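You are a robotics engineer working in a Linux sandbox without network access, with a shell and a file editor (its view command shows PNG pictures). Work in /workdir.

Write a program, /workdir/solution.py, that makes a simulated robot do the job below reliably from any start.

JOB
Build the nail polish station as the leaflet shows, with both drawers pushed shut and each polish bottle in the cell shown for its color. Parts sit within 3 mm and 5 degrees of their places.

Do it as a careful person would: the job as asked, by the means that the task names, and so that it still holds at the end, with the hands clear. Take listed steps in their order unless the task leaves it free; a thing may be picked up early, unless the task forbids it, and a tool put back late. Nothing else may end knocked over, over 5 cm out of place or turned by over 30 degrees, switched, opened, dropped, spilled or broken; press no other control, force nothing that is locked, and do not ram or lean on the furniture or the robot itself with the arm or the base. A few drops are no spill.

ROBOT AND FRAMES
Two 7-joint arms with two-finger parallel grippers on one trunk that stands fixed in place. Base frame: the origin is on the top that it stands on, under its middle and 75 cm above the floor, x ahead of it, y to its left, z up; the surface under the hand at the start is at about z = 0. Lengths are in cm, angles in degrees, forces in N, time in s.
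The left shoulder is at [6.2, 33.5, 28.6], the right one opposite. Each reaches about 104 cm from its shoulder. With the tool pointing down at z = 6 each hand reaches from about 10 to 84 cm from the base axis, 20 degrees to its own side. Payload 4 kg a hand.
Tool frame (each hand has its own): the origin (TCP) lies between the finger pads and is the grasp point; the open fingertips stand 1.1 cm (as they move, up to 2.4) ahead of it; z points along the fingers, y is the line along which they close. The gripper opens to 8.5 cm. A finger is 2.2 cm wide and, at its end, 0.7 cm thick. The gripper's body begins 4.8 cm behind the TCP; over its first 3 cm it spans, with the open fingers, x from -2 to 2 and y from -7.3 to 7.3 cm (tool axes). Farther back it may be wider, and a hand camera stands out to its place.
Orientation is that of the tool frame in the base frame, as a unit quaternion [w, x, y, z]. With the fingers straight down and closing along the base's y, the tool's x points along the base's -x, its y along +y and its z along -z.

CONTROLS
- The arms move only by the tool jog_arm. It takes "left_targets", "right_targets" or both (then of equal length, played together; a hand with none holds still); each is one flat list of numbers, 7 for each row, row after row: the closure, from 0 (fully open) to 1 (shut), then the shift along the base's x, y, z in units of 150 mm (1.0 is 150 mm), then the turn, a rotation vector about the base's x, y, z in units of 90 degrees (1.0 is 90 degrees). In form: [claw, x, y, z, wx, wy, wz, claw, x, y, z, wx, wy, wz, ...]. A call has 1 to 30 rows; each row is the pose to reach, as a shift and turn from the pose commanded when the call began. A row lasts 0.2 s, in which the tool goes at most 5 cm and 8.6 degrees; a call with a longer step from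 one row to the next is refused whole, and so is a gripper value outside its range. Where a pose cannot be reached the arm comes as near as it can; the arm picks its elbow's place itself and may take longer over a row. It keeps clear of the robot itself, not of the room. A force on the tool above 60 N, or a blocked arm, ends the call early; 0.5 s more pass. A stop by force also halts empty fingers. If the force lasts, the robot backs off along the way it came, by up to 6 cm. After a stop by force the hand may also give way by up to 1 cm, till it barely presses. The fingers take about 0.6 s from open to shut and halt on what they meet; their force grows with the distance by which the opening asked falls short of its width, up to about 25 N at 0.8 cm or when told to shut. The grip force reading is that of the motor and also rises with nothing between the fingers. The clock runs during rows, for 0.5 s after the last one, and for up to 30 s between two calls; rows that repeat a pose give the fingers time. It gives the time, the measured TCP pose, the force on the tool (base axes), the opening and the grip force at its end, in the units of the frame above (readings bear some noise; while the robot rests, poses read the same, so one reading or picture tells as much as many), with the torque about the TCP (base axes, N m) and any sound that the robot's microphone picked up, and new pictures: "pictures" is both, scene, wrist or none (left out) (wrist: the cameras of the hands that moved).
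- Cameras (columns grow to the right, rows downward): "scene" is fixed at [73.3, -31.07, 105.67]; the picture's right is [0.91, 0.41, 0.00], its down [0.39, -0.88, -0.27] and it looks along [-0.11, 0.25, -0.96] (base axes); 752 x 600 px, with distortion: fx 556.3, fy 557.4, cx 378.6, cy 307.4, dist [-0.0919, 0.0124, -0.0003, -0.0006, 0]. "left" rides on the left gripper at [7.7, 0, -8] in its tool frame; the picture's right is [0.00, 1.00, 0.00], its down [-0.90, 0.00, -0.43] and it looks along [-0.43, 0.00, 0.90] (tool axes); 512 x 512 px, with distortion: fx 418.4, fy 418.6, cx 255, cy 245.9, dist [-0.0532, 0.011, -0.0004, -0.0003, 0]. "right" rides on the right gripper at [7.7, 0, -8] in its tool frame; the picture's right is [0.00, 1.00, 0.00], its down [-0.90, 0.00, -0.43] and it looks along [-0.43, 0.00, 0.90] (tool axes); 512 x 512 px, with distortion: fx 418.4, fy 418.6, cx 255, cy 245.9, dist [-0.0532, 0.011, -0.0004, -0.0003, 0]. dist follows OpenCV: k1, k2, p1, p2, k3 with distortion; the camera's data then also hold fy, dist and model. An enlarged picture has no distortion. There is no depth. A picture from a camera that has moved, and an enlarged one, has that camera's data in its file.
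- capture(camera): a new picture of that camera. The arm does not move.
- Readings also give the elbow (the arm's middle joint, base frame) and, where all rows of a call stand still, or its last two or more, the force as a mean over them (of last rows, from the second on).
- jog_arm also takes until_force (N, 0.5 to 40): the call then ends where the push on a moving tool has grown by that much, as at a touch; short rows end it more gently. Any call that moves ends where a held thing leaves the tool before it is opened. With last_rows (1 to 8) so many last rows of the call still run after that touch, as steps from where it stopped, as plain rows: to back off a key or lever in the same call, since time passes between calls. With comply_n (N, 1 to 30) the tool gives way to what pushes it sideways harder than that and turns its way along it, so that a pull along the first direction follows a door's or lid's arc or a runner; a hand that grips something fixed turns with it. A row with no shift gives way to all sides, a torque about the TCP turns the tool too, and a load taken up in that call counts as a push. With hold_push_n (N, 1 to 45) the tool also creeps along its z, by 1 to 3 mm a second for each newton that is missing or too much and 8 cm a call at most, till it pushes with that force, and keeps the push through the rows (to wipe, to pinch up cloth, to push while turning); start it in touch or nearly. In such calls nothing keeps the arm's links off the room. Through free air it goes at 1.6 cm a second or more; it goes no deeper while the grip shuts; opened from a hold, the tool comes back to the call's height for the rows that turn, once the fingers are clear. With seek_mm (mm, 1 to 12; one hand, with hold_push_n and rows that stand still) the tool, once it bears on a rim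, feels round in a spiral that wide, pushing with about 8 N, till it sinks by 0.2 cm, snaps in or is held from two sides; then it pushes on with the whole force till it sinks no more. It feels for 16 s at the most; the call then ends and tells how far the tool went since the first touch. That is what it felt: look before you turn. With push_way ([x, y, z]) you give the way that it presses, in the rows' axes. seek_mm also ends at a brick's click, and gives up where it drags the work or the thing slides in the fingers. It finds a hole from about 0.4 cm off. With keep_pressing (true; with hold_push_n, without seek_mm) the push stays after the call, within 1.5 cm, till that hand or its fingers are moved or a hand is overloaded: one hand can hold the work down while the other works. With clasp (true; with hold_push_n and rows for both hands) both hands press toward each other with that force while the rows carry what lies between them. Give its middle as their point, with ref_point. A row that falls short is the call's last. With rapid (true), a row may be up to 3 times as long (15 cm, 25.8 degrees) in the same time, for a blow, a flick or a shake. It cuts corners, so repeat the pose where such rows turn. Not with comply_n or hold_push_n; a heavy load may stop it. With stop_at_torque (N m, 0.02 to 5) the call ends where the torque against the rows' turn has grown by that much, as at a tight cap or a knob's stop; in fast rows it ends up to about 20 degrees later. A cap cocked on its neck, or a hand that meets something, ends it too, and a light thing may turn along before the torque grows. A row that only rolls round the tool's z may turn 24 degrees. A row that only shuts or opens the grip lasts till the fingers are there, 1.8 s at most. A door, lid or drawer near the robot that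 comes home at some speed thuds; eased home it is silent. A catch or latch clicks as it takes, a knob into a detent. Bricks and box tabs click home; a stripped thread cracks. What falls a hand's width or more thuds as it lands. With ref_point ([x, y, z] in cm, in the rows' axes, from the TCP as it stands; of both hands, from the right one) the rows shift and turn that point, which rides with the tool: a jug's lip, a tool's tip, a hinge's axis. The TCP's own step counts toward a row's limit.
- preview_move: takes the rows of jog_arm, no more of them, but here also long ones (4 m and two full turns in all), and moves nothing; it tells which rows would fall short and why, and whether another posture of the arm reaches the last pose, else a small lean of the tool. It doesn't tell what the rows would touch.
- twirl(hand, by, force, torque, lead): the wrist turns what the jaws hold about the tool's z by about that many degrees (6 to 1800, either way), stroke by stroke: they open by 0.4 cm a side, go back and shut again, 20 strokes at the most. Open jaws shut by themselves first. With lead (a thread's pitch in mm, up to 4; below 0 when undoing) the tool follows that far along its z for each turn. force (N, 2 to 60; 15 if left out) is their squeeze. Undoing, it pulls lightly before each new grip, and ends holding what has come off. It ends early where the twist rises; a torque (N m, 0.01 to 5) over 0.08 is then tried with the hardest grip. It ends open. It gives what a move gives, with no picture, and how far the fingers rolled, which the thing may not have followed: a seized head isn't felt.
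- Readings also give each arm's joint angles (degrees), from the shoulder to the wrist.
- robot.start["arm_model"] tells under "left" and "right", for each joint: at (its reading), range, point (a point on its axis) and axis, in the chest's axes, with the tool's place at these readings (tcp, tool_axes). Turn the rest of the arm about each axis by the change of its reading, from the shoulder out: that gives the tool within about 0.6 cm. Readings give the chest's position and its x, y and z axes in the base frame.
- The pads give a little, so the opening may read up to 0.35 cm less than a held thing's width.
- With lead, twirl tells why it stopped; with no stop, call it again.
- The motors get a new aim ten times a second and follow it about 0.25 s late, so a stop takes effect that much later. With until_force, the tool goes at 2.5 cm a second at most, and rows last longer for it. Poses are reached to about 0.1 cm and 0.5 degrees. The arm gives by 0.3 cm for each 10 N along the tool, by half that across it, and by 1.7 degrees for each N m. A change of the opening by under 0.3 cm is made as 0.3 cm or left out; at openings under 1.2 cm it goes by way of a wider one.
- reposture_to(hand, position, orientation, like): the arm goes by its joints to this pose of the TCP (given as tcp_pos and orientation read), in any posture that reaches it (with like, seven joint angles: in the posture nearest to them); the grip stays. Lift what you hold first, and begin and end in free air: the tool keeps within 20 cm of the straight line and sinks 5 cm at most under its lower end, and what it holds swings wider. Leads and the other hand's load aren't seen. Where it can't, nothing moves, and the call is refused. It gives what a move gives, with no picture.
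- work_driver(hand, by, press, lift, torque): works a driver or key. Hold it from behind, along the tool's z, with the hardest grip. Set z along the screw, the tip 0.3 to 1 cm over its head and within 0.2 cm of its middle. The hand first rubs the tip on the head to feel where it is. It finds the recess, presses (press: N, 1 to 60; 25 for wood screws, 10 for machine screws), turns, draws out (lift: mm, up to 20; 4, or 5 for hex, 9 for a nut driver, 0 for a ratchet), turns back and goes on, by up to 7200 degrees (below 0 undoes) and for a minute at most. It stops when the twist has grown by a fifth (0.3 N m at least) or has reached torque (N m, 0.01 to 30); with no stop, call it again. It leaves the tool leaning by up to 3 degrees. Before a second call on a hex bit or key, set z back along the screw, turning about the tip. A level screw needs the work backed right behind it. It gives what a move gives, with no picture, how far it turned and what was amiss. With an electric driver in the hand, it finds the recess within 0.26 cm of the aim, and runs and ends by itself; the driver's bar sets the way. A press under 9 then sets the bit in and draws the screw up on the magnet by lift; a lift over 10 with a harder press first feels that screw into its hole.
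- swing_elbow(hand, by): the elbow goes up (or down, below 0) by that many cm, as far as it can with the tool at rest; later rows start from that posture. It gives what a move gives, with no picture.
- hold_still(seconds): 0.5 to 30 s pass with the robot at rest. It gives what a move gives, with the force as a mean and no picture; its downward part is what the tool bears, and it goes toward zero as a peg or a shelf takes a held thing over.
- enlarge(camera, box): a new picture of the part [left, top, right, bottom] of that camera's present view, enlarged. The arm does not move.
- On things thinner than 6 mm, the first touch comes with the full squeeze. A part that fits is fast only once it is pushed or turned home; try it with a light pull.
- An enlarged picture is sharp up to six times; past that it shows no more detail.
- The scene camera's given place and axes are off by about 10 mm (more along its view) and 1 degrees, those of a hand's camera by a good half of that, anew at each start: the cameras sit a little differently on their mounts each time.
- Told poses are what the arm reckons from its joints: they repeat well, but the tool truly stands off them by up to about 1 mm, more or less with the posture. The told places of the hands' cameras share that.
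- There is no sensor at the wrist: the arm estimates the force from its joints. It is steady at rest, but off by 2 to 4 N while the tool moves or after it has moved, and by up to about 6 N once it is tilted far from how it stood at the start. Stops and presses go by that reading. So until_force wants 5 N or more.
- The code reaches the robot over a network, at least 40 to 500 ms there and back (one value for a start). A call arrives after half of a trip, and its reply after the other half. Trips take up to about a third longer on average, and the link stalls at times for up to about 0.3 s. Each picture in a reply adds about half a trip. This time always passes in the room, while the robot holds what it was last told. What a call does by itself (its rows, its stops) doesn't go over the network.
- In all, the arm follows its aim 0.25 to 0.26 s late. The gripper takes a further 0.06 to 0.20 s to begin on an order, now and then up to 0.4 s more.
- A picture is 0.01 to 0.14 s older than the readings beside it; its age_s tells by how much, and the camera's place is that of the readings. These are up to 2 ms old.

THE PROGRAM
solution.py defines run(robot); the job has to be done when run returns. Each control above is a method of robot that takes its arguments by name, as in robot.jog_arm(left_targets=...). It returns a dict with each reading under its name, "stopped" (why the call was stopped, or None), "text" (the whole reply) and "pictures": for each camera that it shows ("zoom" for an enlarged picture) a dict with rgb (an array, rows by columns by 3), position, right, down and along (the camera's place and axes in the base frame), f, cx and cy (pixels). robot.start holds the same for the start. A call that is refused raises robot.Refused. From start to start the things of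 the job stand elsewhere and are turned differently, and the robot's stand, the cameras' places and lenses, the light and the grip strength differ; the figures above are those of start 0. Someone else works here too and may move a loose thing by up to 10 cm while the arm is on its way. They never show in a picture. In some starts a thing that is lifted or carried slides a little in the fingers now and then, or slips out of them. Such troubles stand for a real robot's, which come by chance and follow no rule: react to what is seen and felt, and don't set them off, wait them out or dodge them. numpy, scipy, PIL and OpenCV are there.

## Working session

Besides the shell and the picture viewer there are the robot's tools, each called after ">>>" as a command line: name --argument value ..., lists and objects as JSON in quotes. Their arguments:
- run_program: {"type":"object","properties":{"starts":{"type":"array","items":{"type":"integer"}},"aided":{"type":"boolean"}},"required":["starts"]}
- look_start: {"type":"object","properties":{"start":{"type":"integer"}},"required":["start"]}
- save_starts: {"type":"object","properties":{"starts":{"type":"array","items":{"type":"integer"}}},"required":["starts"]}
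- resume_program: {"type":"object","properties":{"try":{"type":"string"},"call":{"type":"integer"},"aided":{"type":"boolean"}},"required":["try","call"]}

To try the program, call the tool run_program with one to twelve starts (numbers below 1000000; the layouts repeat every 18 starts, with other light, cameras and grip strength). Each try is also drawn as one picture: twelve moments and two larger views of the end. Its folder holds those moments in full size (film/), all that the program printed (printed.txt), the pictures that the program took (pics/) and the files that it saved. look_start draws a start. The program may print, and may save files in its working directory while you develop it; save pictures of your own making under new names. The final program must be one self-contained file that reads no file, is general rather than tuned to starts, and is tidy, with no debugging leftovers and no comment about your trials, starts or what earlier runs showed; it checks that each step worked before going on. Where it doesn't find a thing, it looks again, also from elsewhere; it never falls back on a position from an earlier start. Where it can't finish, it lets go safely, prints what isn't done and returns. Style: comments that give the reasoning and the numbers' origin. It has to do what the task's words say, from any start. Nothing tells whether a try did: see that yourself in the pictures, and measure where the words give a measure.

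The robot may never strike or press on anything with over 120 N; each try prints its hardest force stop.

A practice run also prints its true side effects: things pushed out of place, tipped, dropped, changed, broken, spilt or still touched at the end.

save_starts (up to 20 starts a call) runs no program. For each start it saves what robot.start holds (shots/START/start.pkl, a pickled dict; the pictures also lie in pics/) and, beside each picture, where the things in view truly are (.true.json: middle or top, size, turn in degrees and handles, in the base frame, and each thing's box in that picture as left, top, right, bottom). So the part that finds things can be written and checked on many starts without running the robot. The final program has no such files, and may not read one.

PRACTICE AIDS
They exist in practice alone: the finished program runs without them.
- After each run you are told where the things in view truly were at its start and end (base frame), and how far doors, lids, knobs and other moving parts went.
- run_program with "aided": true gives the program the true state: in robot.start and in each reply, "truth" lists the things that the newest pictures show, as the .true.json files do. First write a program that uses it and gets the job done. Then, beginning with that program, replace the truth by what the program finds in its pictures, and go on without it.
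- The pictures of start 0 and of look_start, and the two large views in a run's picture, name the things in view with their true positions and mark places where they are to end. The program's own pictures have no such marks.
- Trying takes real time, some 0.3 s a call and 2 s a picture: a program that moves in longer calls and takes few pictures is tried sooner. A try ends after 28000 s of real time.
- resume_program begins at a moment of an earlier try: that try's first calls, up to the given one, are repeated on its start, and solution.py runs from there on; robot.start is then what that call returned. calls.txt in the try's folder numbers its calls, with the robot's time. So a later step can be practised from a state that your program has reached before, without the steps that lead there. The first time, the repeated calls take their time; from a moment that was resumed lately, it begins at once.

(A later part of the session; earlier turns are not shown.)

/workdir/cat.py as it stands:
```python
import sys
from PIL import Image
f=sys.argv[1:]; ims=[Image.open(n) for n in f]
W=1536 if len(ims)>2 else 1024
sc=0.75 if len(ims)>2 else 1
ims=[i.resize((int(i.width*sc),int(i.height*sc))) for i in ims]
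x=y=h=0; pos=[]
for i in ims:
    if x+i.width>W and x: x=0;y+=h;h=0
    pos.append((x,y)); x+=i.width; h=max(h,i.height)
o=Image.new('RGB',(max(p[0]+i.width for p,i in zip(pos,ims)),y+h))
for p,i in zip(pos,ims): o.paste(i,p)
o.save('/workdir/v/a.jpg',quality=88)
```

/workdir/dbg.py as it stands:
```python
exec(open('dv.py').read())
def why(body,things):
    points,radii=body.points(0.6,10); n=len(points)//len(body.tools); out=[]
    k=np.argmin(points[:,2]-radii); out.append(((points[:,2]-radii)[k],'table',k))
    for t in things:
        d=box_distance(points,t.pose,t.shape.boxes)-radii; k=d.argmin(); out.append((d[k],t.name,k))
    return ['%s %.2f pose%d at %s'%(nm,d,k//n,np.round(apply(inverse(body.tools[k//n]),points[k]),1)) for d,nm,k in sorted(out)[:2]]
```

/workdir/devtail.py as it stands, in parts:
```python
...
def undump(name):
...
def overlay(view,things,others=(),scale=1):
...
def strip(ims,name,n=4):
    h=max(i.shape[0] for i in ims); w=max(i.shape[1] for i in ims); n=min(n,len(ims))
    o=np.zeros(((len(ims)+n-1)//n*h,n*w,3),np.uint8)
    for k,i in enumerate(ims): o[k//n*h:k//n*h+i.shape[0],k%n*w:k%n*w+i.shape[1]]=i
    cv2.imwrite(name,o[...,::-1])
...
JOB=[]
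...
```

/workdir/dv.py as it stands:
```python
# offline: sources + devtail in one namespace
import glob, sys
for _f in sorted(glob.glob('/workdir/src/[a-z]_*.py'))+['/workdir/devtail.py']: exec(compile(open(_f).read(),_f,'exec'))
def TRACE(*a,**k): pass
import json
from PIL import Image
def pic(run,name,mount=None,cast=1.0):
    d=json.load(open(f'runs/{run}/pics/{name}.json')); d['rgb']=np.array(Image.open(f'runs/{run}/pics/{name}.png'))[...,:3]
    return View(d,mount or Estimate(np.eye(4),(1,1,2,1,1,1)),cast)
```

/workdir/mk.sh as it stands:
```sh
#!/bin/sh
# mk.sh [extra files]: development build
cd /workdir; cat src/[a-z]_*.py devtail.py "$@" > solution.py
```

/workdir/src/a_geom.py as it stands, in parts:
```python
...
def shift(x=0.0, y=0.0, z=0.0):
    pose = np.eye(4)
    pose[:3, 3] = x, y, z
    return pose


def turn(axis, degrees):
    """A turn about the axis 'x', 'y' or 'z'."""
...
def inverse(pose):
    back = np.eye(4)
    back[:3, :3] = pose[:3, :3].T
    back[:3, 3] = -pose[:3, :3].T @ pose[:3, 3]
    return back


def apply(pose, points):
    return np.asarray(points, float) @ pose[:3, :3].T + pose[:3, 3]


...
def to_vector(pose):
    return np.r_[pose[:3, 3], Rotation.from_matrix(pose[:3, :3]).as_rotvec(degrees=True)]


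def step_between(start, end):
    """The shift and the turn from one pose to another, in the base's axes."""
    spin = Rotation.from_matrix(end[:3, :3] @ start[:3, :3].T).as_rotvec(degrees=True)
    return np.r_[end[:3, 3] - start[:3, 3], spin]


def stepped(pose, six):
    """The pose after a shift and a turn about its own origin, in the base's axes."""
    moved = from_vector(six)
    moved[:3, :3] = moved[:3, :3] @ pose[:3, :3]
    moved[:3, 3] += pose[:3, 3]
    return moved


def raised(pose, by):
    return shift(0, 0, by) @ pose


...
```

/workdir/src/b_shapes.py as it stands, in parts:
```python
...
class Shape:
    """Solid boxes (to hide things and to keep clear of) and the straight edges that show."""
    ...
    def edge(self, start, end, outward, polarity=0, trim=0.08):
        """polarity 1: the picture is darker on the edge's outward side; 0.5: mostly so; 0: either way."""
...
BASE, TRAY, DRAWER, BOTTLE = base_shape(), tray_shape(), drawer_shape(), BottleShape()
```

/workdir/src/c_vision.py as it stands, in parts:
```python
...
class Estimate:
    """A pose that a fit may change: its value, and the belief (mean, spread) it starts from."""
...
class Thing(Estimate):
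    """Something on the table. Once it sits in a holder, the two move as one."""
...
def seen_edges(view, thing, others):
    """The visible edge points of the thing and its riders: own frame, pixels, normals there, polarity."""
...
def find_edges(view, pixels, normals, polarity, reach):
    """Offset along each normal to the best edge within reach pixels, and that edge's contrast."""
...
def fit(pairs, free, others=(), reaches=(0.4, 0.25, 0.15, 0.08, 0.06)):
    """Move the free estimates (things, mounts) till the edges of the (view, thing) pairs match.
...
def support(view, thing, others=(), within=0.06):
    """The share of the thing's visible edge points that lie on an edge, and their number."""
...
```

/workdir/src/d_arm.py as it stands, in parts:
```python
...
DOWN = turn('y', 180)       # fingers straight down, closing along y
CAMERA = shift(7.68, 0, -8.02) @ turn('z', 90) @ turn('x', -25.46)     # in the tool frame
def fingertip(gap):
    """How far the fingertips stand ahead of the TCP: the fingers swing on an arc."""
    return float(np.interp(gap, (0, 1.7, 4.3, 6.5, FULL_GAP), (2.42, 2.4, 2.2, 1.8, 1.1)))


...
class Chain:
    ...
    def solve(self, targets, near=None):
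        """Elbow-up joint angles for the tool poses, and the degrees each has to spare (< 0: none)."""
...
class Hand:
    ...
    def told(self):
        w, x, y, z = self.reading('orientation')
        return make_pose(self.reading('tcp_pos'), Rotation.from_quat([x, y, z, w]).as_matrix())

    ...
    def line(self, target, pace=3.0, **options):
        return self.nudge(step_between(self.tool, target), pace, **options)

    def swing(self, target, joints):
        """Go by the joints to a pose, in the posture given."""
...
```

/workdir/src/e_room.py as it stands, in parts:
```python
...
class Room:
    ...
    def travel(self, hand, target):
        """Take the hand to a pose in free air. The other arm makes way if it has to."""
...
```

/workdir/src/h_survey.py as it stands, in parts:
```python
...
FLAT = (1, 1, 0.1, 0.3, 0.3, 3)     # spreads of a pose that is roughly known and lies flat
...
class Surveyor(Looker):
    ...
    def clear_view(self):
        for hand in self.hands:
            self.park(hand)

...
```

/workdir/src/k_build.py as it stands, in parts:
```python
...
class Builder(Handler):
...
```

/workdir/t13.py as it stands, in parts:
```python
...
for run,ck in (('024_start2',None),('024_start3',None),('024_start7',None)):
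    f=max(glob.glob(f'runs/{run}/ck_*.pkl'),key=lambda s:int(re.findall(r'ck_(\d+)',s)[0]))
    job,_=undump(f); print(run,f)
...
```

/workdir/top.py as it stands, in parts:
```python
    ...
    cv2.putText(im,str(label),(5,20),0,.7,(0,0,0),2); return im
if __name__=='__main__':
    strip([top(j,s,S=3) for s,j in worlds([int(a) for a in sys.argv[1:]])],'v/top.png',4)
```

```bash
cd /workdir && python3 - <<'E'
import re,glob,numpy as np
np.set_printoptions(precision=2,suppress=True)
rows={}
for f in sorted(glob.glob('runs/024_start*/trace.txt')):
    for l in open(f):
        m=re.match(r'\d+ c\d+ t\d+ (home|verify) ([a-z ]+) (\S+) (\S+) \[(.*)\]',l)
        if m and abs(float(m[4]))<0.2 and 'bottle' not in m[2]: rows.setdefault((m[2],m[1]),[]).append([float(x) for x in m[5].split()])
for k,v in sorted(rows.items()): v=np.array(v); print(k,len(v),'mean',v.mean(0),'rms',np.sqrt((v**2).mean(0)))
E
grep -hE " (aim|lower) short" runs/024_start0/trace.txt | cut -c1-110 | head -26
```

```text
('long divider', 'home') 1 mean [-0.03 -0.03 -0.05 -0.12  1.32  0.5 ] rms [0.03 0.03 0.05 0.12 1.32 0.5 ]
('long divider', 'verify') 4 mean [-0.04  0.    0.    0.1   0.25  0.16] rms [0.07 0.05 0.03 0.68 0.56 0.21]
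('long panel', 'home') 6 mean [ 0.01  0.01 -0.02  0.14  0.03  0.16] rms [0.04 0.03 0.04 0.49 0.2  0.26]
('long panel', 'verify') 6 mean [ 0.03  0.02 -0.01  0.2  -0.08  0.01] rms [0.04 0.03 0.03 0.45 0.21 0.21]
('mirror', 'home') 1 mean [ 0.03 -0.07  0.03 -0.46 -0.09 -0.1 ] rms [0.03 0.07 0.03 0.46 0.09 0.1 ]
('mirror', 'verify') 1 mean [ 0.04 -0.07  0.03 -0.54 -0.2  -0.06] rms [0.04 0.07 0.03 0.54 0.2  0.06]
('short divider', 'home') 6 mean [ 0.02  0.02  0.04  0.16  0.02 -0.01] rms [0.07 0.02 0.07 0.32 0.37 0.14]
('short divider', 'verify') 6 mean [ 0.   -0.01  0.02 -0.23 -0.1   0.04] rms [0.   0.04 0.03 0.45 0.2  0.11]
('short panel', 'home') 17 mean [-0.    0.   -0.01 -0.02  0.06 -0.03] rms [0.05 0.02 0.04 0.44 0.39 0.26]
('short panel', 'verify') 22 mean [ 0.   -0.   -0.01 -0.07 -0.02 -0.06] rms [0.05 0.05 0.04 0.51 0.24 0.16]
('tray', 'home') 4 mean [-0.1  -0.02  0.   -0.29 -0.03 -0.  ] rms [0.15 0.16 0.06 0.45 0.21 0.27]
('tray', 'verify') 3 mean [-0.07 -0.05 -0.01 -0.01 -0.16  0.18] rms [0.09 0.12 0.07 0.09 0.21 0.39]
53 c64 t136 aim short panel 5 [0.12 -0.01]
54 c65 t138 lower short panel [-0 -0.08 -1.28 -0.23 -0.15 0.16] -0.19 [-1.6 0.2 3.4] None
76 c92 t168 aim short panel 3 [0.04 -0.02]
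77 c93 t170 lower short panel [0.03 0.01 -1.28 0.01 0.04 0.12] 0.98 [-0.2 0 1.6] stopped in row 4 (right hand)
85 c99 t173 aim short panel 0 [0.04 0.61]
86 c100 t176 lower short panel [-0.02 -0.03 -1.86 0.34 -0.47 -0.18] 0.09 [-2.1 -0.5 6] None
106 c131 t222 aim short panel 5 [0.14 -0.1]
107 c132 t223 lower short panel [-0.06 0.03 -1.31 0.3 0.01 0.08] 0.92 [-0.9 0.4 1.1] stopped in row 5 (right h
115 c144 t232 aim short panel 5 [0.13 -0]
116 c145 t233 lower short panel [-0.09 -0 -1.36 0.11 0.21 -0.31] 0.99 [-1.1 0.2 1.1] stopped in row 5 (right h
276 c384 t566 aim short divider 4 [0.05 -0.05]
277 c385 t569 lower short divider [-0.03 -0.04 -3.22 -0 -0.22 0.03] -0.03 [-2.5 -0.6 3.2] None
297 c407 t593 aim short divider 1 [0.04 0.07]
298 c408 t594 lower short divider [-0.03 -0.01 -3.32 0.11 -0.48 -0.33] 2.95 [0 -0.5 -0.1] stopped in row 5 (ri
306 c418 t601 aim short divider 4 [0.03 0.03]
307 c419 t605 lower short divider [-0.03 0 -3.29 -0.31 -0.4 0.13] 0.05 [-1.3 -1.3 4.4] None
327 c447 t634 aim short divider 5 [0.08 -0.02]
328 c448 t637 lower short divider [0.03 0.05 -3.29 -0.25 -0.07 0.45] 0.39 [-1.2 -0.3 1] stopped in row 12 (rig
336 c455 t643 aim short divider 1 [0.03 0.13]
337 c456 t644 lower short divider [0.02 0.01 -3.43 0.1 0.17 -0.07] 3.4 [-2.2 1.4 0.4] stopped in row 4 (right 
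346 c466 t657 aim short divider 3 [0.05 0.07]
347 c467 t658 lower short divider [-0.01 -0.03 -3.37 -0.24 0.02 -0.14] 3.35 [-0.4 -0.2 -0.3] stopped in row 4 
356 c478 t683 aim short divider 4 [0.04 0.03]
357 c479 t685 lower short divider [0.02 -0.02 -3.33 -0.02 -0.04 -0.37] 3.33 [-0.6 -0.3 -1.2] stopped in row 4 
366 c489 t705 aim short divider 3 [0.05 0.01]
367 c490 t708 lower short divider [0.02 -0.03 -3.28 0.22 -0.22 0.16] 0.06 [-1.4 -0.2 4.9] None
```

```bash
cd /workdir && cat > exp.py <<'E'
def run(robot):
    job=Builder(robot); JOB.append(job); hand=job.hands[1]
    for h in job.hands: h.line(raised(h.tool,8))
    job.clear_view(); rng=np.random.default_rng(1); out={}
    for P in (shift(50,-5,25)@turn('z',130)@DOWN, shift(60,-25,25)@turn('z',200)@turn('y',25)@DOWN):
        job.travel(hand,raised(P,3)); j,_=hand.chain.solve(P); hand.swing(P,j[0]); cmd=P.copy()
        def play(tag,rows):
            nonlocal cmd
            hand.rows(rows); cmd=stepped(cmd,rows[-1]); out.setdefault(tag,[]).append(step_between(cmd,hand.told))
        for k in range(6):
            d=np.r_[rng.uniform(-1,1,3),0,0,0]
            play('plain',[d*(i+1)/3 for i in range(3)])
            a=np.arange(18)*2*np.pi/6; r=np.linspace(0.25,0,18)
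            play('spiral',[np.r_[q*np.cos(t),q*np.sin(t),0,0,0,0] for q,t in zip(r,a)])
            play('plain',[-d*(i+1)/3 for i in range(3)])
            a=np.arange(18)*2*np.pi/6
            play('spiral6',[q*np.r_[np.cos(t),np.sin(t),np.cos(t),4*np.sin(t),4*np.cos(t),5*np.cos(t)] for q,t in zip(r,a)])
        e=[]
        for k in range(2):
          for y in (0.13,-0.26,0.26,-0.26,0.13):
            play('x',[np.r_[0,y*(i+1)/3,-0.03*i,0,0,0] for i in range(3)]); e.append(hand.told[1,3]-P[1,3])
        print('zigzag',np.array(e))
        for k,v in out.items(): v=np.array(v); print(k,'mean',v.mean(0),'sd',v.std(0))
        out={}
E
./mk.sh exp.py
```

```text
(no output)
```

>>> run_program --starts '[0]'

```text
start 0: the program ran to its end; ended at 189 s after 77 calls; force stops 0; side effects: none; picture: runs/025_start0/film.png
truly, at the start (base frame, cm): station base middle [51.5, -2.4, 0.9], turned -82.0 degrees; short panel middle [51.8, -43.0, 3.1], turned 90.0 degrees; short panel middle [51.8, -35.0, 3.1], turned 90.0 degrees; short panel middle [51.8, -27.0, 3.1], turned 90.0 degrees; long panel middle [43.5, -33.0, 3.1], turned 90.0 degrees; bamboo tray middle [38.2, 23.0, 2.8], turned 90.0 degrees; small drawer middle [51.7, 17.0, 2.7], turned 90.0 degrees; small drawer middle [53.0, 36.7, 2.6], turned 6.0 degrees; long divider middle [39.5, -33.0, 1.9], turned 90.0 degrees; short divider middle [51.8, -39.0, 1.9], turned 90.0 degrees; short divider middle [51.8, -31.0, 1.9], turned 90.0 degrees; short divider middle [51.8, -23.0, 1.9], turned 90.0 degrees; polish bottle middle [61.1, -27.3, 4.8], turned -125.0 degrees; polish bottle middle [61.5, 32.0, 4.4], turned 90.0 degrees; polish bottle middle [61.5, 20.0, 4.4], turned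 90.0 degrees; polish bottle middle [52.8, -49.7, 3.6], turned -80.0 degrees
truly, at the end (base frame, cm): station base middle [51.5, -2.4, 0.9], turned -82.0 degrees; short panel middle [51.8, -43.0, 3.1], turned 90.0 degrees; short panel middle [51.8, -35.0, 3.1], turned 90.0 degrees; short panel middle [51.8, -27.0, 3.1], turned 90.0 degrees; long panel middle [43.5, -33.0, 3.1], turned 90.0 degrees; bamboo tray middle [38.2, 23.0, 2.8], turned 90.0 degrees; small drawer middle [51.7, 17.0, 2.7], turned 90.0 degrees; small drawer middle [53.0, 36.7, 2.6], turned 6.0 degrees; long divider middle [39.5, -33.0, 1.9], turned 90.0 degrees; short divider middle [51.8, -39.0, 1.9], turned 90.0 degrees; short divider middle [51.8, -31.0, 1.9], turned 90.0 degrees; short divider middle [51.8, -23.0, 1.9], turned 90.0 degrees; polish bottle middle [61.1, -27.3, 4.8], turned -125.0 degrees; polish bottle middle [61.5, 32.0, 4.4], turned 90.0 degrees; polish bottle middle [61.5, 20.0, 4.4], turned 90.0 degrees; polish bottle middle [52.8, -49.7, 3.6], turned -80.0 degrees
zigzag [0.12 -0.12 0.13 -0.14 -0.02 0.11 -0.13 0.1 -0.16 0.01]
plain mean [0 0 -0.02 0.02 -0.05 0.01] sd [0.03 0.02 0.03 0.18 0.06 0.14]
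spiral mean [-0.02 0.02 0.01 0.04 -0.06 -0] sd [0.04 0.03 0.02 0.16 0.06 0.16]
spiral6 mean [-0.01 0.01 -0.01 0.02 -0.05 -0.09] sd [0.02 0.02 0.03 0.2 0.12 0.17]
x mean [-0.02 -0.01 0.01 -0.1 0.05 0.01] sd [0.02 0.01 0.03 0 0 0.07]
zigzag [0.15 -0.09 0.14 -0.13 -0.01 0.12 -0.13 0.16 -0.13 -0.02]
plain mean [-0.01 -0.01 0.01 0.11 0.06 -0.07] sd [0.02 0.03 0.03 0.1 0.18 0.06]
spiral mean [-0.03 0.01 -0 0.11 0.04 -0.06] sd [0.02 0.03 0.03 0.1 0.19 0.04]
spiral6 mean [-0.01 -0.01 -0.02 0.12 0.02 -0.06] sd [0.02 0.01 0.02 0.07 0.22 0.04]
x mean [0.02 0.01 0.02 0.15 0.18 -0.05] sd [0.02 0.02 0.03 0.01 0.03 0.04]
```

```bash
cd /workdir
cat > t14.py <<'E'
exec(open('dbg.py').read())
import re
def pads(gap):
    s=Shape([],0.1); tip=fingertip(gap)
    for side in (-1,1):
        a,b=side*gap/2,side*(gap/2+0.65)
        s.edge((1.1,a,tip-3.75),(1.1,a,tip),(0,-side,0),0,0.3)
        s.edge((1.1,b,tip-3.75),(1.1,b,tip-0.9),(0,side,0),1,0.3)
        s.edge((1.1,a,tip),(1.1,b,tip),(0,0,1),0,0.1)
        s.edge((1.1,a,tip-3.75),(1.1,b,tip-3.75),(0,0,-1),1,0.1)
    return s
if __name__=='__main__':
  ims=[]
  for s in (0,6,2):
    run=f'024_start{s}'; f=min(glob.glob(f'runs/{run}/ck_*.pkl'),key=lambda s:int(re.findall(r'ck_(\d+)',s)[0])); job,_=undump(f)
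    for h in job.hands:
        n=sorted(glob.glob(f'runs/{run}/pics/*_{h.name}.png'))[2].split('/')[-1][:-4]
        v=pic(run,n,h.mount); t=Thing('p',pads(8.52),v.told@inverse(CAMERA))
        ims.append(overlay(v,[t],scale=1.5)[420:]); print(s,h.name,to_vector(h.mount.pose))
  strip(ims,'v/a.jpg',2)
E
python3 t14.py
```

```text
0 left [0.43 0.67 0.88 -0.52 -0.62 0.59]
0 right [-0.04 0.59 0.7 0.2 0.32 -0.02]
6 left [-0.24 0.13 0.39 0.04 1.72 -1.19]
6 right [0.42 -0.33 0.24 0.02 0.44 0.08]
2 left [-0.63 -0.28 0.31 0.03 1.05 -1]
2 right [-0.33 -0.19 0.33 -0.1 -0.43 0.9]
```

View /workdir/v/a.jpg

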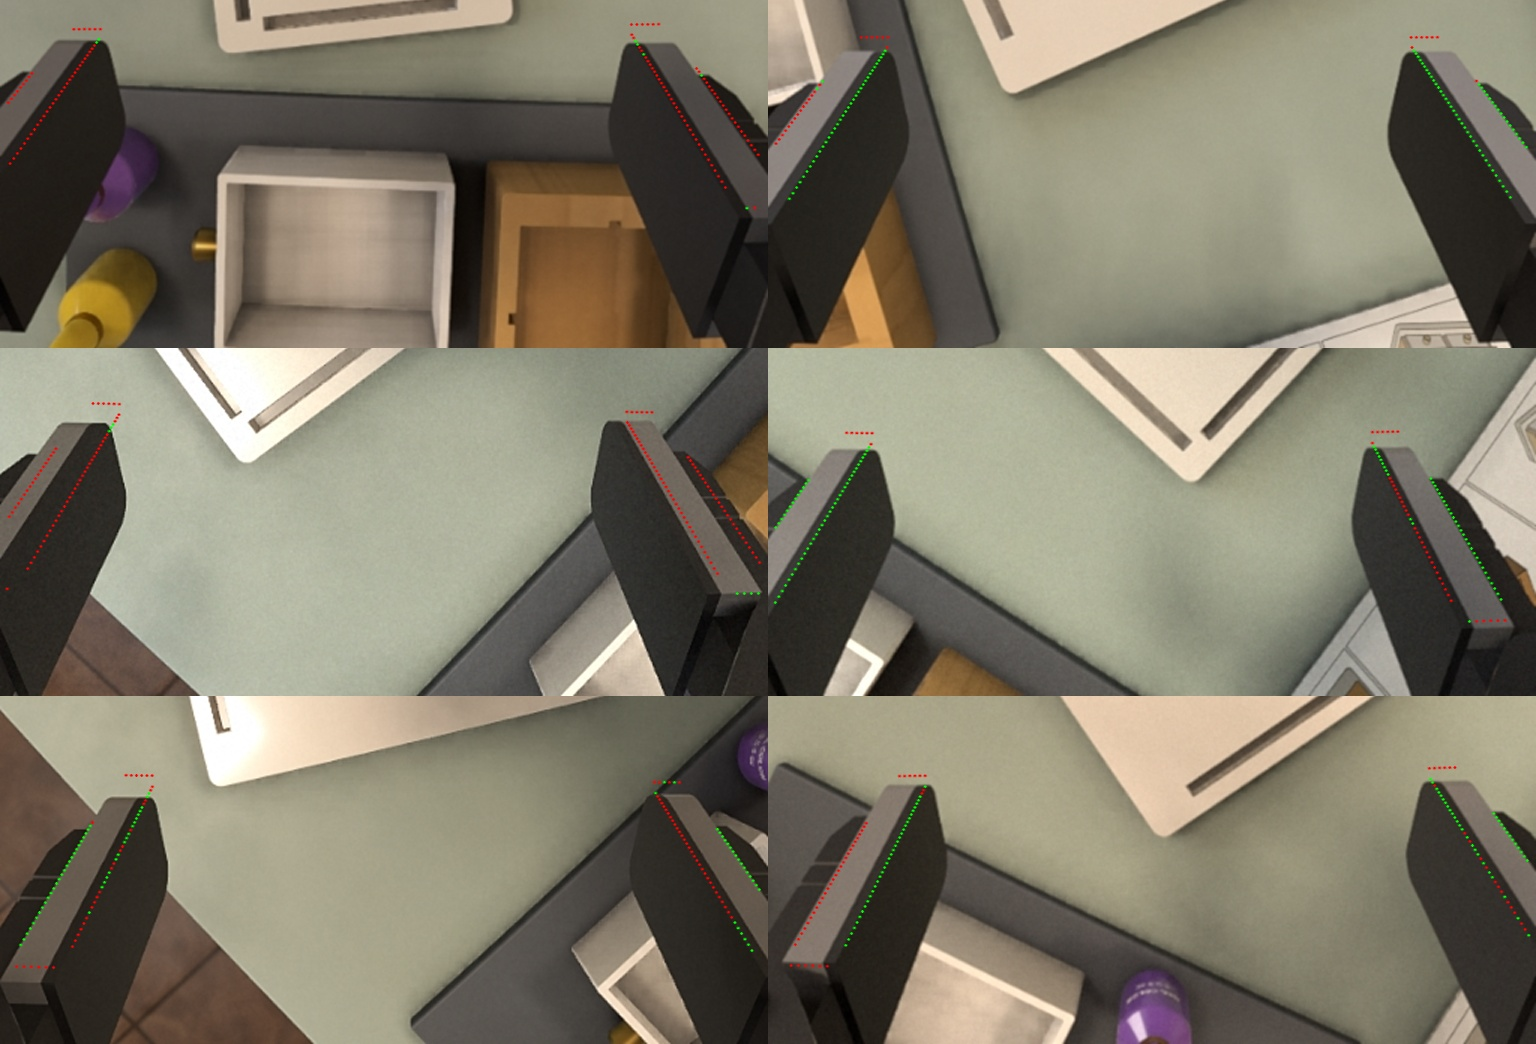

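```bash
cd /workdir && cat > t14.py <<'E'
exec(open('dbg.py').read())
import re
def pads(a=4.26,b=4.91,z0=-2.65,z1=0.55):
    s=Shape([],0.08)
    for side in (-1,1):
        s.edge((1.1,side*a,z0),(1.1,side*a,z1),(0,-side,0),1,0.3)
        s.edge((1.1,side*b,z0),(1.1,side*b,z1-0.7),(0,side,0),1,0.3)
        s.edge((1.1,side*a,z0),(1.1,side*b,z0),(0,0,-1),1,0.1)
        s.edge((-1.1,side*a,z0),(-1.1,side*a,z1),(0,-side,0),-1,0.3)
    return s
P=pads(); res={}; ims=[]
for s in (0,1,2,3,6,7):
    run=f'024_start{s}'; f=min(glob.glob(f'runs/{run}/ck_*.pkl'),key=lambda s:int(re.findall(r'ck_(\d+)',s)[0])); job,n=undump(f)
    for h in job.hands:
        names=[p.split('/')[-1][:-4] for p in sorted(glob.glob(f'runs/{run}/pics/*_{h.name}.png'))]
        names=[n for n in names if not n.startswith('000')][:4]
        m=Estimate(h.mount.pose,h.mount.spread); m.prior=np.eye(4); base=Thing('b',BASE,job.base.pose,FLAT)
        views=[pic(run,n,m) for n in names]; ts=[Thing('p',P,v.told@inverse(CAMERA)) for v in views]
        fit([(v,base) for v in views]+list(zip(views,ts)),[base,m],reaches=(0.4,0.3,0.25,0.15,0.08,0.06))
        print(s,h.name,to_vector(inverse(h.mount.pose)@m.pose),np.array([support(v,base,within=0.12)[0] for v in views]),np.array([support(v,t)[0] for v,t in zip(views,ts)]))
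        for v,t in zip(views,ts):
            own,px,n,pol=seen_edges(v,t,[]); off,c=find_edges(v,px,n,pol,5); d=apply(inverse(v.pose)@t.pose,own)[:,2]
            for o,x,cc,dd in zip(own,off,c,d):
                k=P.names[np.argmin(np.linalg.norm(P.points-o,axis=1))]
                if cc>3: res.setdefault(k,[]).append(x*dd/418)
        if s in (6,3): ims.append(overlay(views[1],[ts[1]],scale=1.5)[420:])
for k,v in res.items(): print(k,len(v),'%.3f %.3f'%(np.median(v),np.std(v)))
strip(ims,'v/a.jpg',2)
E
python3 t14.py
```

```text
0 left [0.07 0 0 0.01 -0.1 -0.12] [1 1 1 1] [0.67 0.59 0.87 0.59]
0 right [0.02 0.02 0 0.04 -0.03 -0.06] [1 1 1 1] [0.57 1 0.58 0.59]
1 left [-0.12 0.02 0.12 0.09 0.26 -0.27] [1 1 1 1] [0.66 0.66 0.79 0.65]
1 right [0.06 -0.03 0.04 -0.03 -0.12 0.09] [1 1 1 1] [0.66 0.81 0.79 0.66]
2 left [0.04 0.01 -0 0.02 -0.1 0.24] [1 1 1 1] [0.58 0.61 0.81 0.57]
2 right [0.01 0.04 -0 0.07 -0.01 -0.1] [1 1 1 1] [0.59 0.79 0.81 0.61]
3 left [-0.05 0.01 0.01 0.02 0.1 -0.06] [1 1 1 1] [0.65 0.65 0.98 0.64]
3 right [0.04 0.03 0.01 0.05 -0.08 0.15] [1 1 1 1] [0.49 0.79 0.79 0.59]
6 left [0.4 0.02 0.03 0.03 -0.75 0.46] [1 1 1 0.94] [0.61 0.63 0.82 0.62]
6 right [-0.02 -0.06 0.03 -0.09 0.06 -0.18] [1 1 1 1] [0.54 0.8 0.7 0.6]
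7 left [-0.06 -0.02 0.02 -0.03 0.11 -0.02] [1 0.99 1 1] [0.6 0.63 0.89 0.6]
7 right [0.06 0.05 0 0.08 -0.11 -0.02] [1 1 1 1] [0.59 0.75 0.77 0.59]
((1.1, -4.26, -2.65), (1.1, -4.26, 0.55)) 1035 -0.109 0.064
((1.1, -4.91, -2.65), (1.1, -4.91, -0.15)) 1020 0.003 0.003
((-1.1, -4.26, -2.65), (-1.1, -4.26, 0.55)) 1825 0.001 0.005
((1.1, 4.26, -2.65), (1.1, 4.26, 0.55)) 1233 -0.116 0.058
((1.1, 4.91, -2.65), (1.1, 4.91, -0.15)) 1204 0.001 0.003
((1.1, 4.26, -2.65), (1.1, 4.91, -2.65)) 234 0.018 0.036
((-1.1, 4.26, -2.65), (-1.1, 4.26, 0.55)) 1768 0.000 0.008
((1.1, -4.26, -2.65), (1.1, -4.91, -2.65)) 163 0.010 0.037
```

```bash
cd /workdir && for s in 0 1 2 6; do grep -E " (enter|within|pushed|shut) |plan drawer" runs/024_start$s/trace.txt | cut -d' ' -f4- | cut -c1-120; done; python3 cat.py $(ls runs/024_start3/tr/{27[7-9],28[5-7]}_measure.jpg)
```

```text
plan drawer left [-3.8 -2.9 3.92 -127.28 127.28 0] 0 0.25
plan drawer left [-3.8 -2.9 3.92 -127.28 127.28 0] 0 0.29
enter drawer [0.08 -0.05 0.09 0.14 -0.02 -0.08] [-0.5 -1.1 0.1] None
within drawer [0.08 -0.01 0.06 0.16 0.03 -0.3] [-1.5 -0.8 0.1] None
pushed drawer [0.22 -0.04 -0.07 0.08 0.26 -0.09] [-4.4 -1 2.1] None
shut drawer 0.06 1.0
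plan drawer left [3.8 -2.9 3.92 -127.28 127.28 0] 0 0.6
enter drawer [0.27 -0.01 0.18 0.79 -0.33 -1.05] [-2 -4 2.3] None
within drawer [0.1 0.28 0.08 1.17 -0.28 -0.7] [-1.6 -5.1 1.5] None
pushed drawer [0.4 -0.08 -0.1 0.3 0.08 0.47] [-7 -3.4 2.7] None
shut drawer -0.3 0.72
plan drawer right [-3.8 -2.9 3.92 -127.28 127.28 0] 0 0.19
plan drawer right [-3.8 -2.9 3.92 -127.28 127.28 0] 0 0.27
enter drawer [0.08 0.07 0.08 0.18 0.15 -0.09] [1.2 -0.7 -1.3] None
within drawer [0.04 -0.06 0.13 0.25 0.44 -0.05] [0.6 0.1 -0.7] None
pushed drawer [0.32 0.01 -0.13 0.11 0.46 -0.03] [5.9 -1.5 -0.3] None
shut drawer 0.42 1.0
plan drawer right [3.8 -2.9 3.92 -127.28 127.28 0] 0 0.19
enter drawer [-0.09 0.45 -0.29 1.08 0.19 0.16] [1.1 -0.1 -0.2] None
within drawer [-0.04 0.02 -0.27 1.25 -0.06 0.07] [0.3 -0.2 -0.3] None
pushed drawer [0.09 0.07 -0.08 0.05 -0.27 -0.49] [2.6 -0.1 0.2] None
shut drawer 0.07 1.0
plan drawer right [-3.8 -2.9 3.92 -127.28 127.28 0] 0 0.26
enter drawer [0.23 -0.96 -0.24 4 -1.55 0.67] [0.7 -3.6 0.6] stopped in row 7 (right hand): the force on the tool changed
enter drawer [-0 -0.21 -0.07 0 0.25 -0.36] [-1 -0.1 1.1] None
within drawer [0.08 -0.1 -0.05 0.21 0.46 -0.39] [-1.1 0.7 0.6] None
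pushed drawer [0.29 -0.06 -0.09 -0.02 0.32 -0.27] [-1.7 2.9 2.3] None
shut drawer 0.41 0.91
plan drawer right [3.8 -2.9 3.92 -127.28 127.28 0] 0 0.39
enter drawer [0.07 0.23 -0.28 -0.91 -0.1 -0.53] [0.5 -1.9 1.7] None
within drawer [0.07 -0.04 -0.29 -1.03 -0.02 -0.3] [0 -1.5 0.2] None
pushed drawer [0.14 -0.06 -0.13 -0.09 0.28 0.03] [-0.9 1.1 1.9] None
shut drawer 0.0 0.96
plan drawer right [-3.8 -2.9 3.92 -127.28 127.28 0] 0 0.27
enter drawer [-0.13 -1.16 -0.21 2.89 -0.1 -0.02] [-0.7 0.3 -0.5] stopped in row 8 (right hand): the force on the tool ch
enter drawer [0.02 0.05 0.22 1.08 0.24 -0.25] [-0.5 -1.3 -2.3] None
within drawer [0.15 -0.01 0.13 0.56 0.24 0.01] [-1.1 -1.5 -1.1] None
pushed drawer [0.34 -0.05 -0.12 0.08 0.4 0.1] [1 -3.4 -0.5] None
shut drawer 0.04 1.0
plan drawer right [3.8 -2.9 3.92 -127.28 127.28 0] 0 0.32
enter drawer [-0.01 -0.09 0.01 -0.05 -0.08 -0.45] [-0.8 -0.1 -1.8] None
within drawer [0.11 0.08 -0.25 -0.82 -0.04 -0.35] [-0.1 -0.4 -2.6] None
pushed drawer [-0.18 -0.01 -0.05 0.29 -0.28 -0.07] [0.9 -6 -0.4] None
shut drawer 0.06 0.93
```

View /workdir/v/a.jpg

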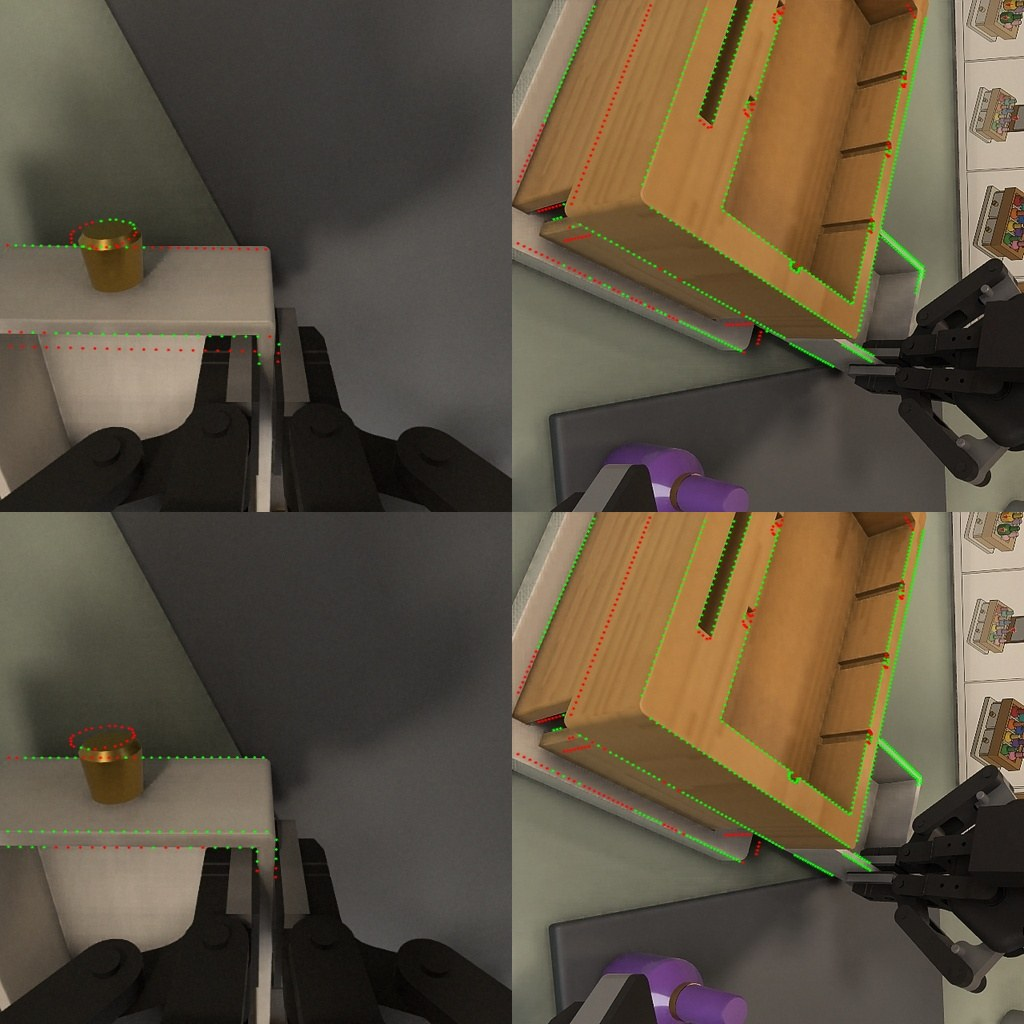

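```bash
cd /workdir && python3 - <<'E'
import re,glob,numpy as np
np.set_printoptions(precision=2,suppress=True,linewidth=200)
rows={}
for f in sorted(glob.glob('runs/024_start*/trace.txt')):
    last=None
    for l in open(f):
        w=l.split()
        if w[3] in('measure','verify'): last=w[3]; who=w[4]
        m=re.match(r'\d+ c\d+ t\d+ confirm ([a-z ]+) \[(.*)\] \[(.*)\]',l)
        if m:
            n='bottle' if 'bottle' in m[1] else m[1]; role='part' if m[1].split()[0]==who else 'anchor'
            s=np.array(m[2].split(),float); c=np.array(m[3].split(),float)
            rows.setdefault((last,role,n),[]).append(np.where(c>15,s,np.nan))
for k,v in sorted(rows.items()):
    v=np.array(v); print(*k,len(v),'own',np.sort(v[:,0])[:5],'other',np.sort(v[:,1])[:6],'med',np.nanmedian(v,0))
E
```

```text
measure anchor base 197 own [0.16 0.47 0.55 0.62 0.67] other [0.56 0.58 0.58 0.69 0.7  0.71] med [0.99 0.94]
measure anchor tray 90 own [0.44 0.6  0.6  0.67 0.71] other [0.   0.65 0.68 0.72 0.77 0.78] med [0.96 0.97]
measure part bottle 36 own [0.92 0.92 0.94 0.95 0.95] other [0.82 0.86 0.86 0.89 0.89 0.89] med [0.99 0.96]
measure part drawer 63 own [0.34 0.63 0.66 0.66 0.67] other [0.38 0.54 0.54 0.55 0.56 0.58] med [0.84 0.89]
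measure part long divider 27 own [0.26 0.6  0.63 0.64 0.67] other [0.18 0.33 0.38 0.41 0.45 0.48] med [0.73 0.88]
measure part long panel 24 own [0.91 0.91 0.92 0.92 0.96] other [0.85 0.91 0.93 0.93 0.93 0.94] med [0.97 0.98]
measure part mirror 3 own [0.98 0.99 1.  ] other [0.99 0.99 1.  ] med [0.99 0.99]
measure part short divider 36 own [0.67 0.71 0.82 0.84 0.84] other [0.5  0.65 0.66 0.67 0.7  0.72] med [1.   0.98]
measure part short panel 78 own [0.74 0.8  0.88 0.9  0.92] other [0.27 0.72 0.79 0.79 0.79 0.81] med [0.99 0.96]
measure part tray 32 own [0.93 0.94 0.94 0.94 0.94] other [0.87 0.89 0.9  0.9  0.91 0.92] med [0.95 0.96]
verify anchor base 34 own [0.88 0.89 0.9  0.91 0.92] other [0.77 0.78 0.84 0.86 0.9  0.91] med [0.98 0.99]
verify anchor tray 19 own [0.89 0.89 0.91 0.95 0.96] other [0.88 0.92 0.93 0.96 0.96 0.96] med [0.98 0.98]
verify part bottle 8 own [0.95 0.97 0.97 0.98 0.99] other [0.96 0.96 0.99 0.99 1.   1.  ] med [0.98 0.99]
verify part long divider 4 own [0.61 0.91 1.   1.  ] other [0.16 0.61 0.94 0.98] med [0.96 0.77]
verify part long panel 6 own [0.84 0.91 0.95 0.96 0.98] other [0.92 0.98 0.99 0.99 1.   1.  ] med [0.95 0.99]
verify part mirror 1 own [0.99] other [1.] med [0.99 1.  ]
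verify part short divider 6 own [1. 1. 1. 1. 1.] other [1. 1. 1. 1. 1. 1.] med [1. 1.]
verify part short panel 23 own [0.93 0.95 0.96 0.97 0.97] other [0.87 0.89 0.89 0.9  0.9  0.91] med [0.99 0.99]
verify part tray 5 own [0.12 0.98 0.98 0.98 0.99] other [0.91 0.92 0.98 0.98 0.98] med [0.98 0.98]
```

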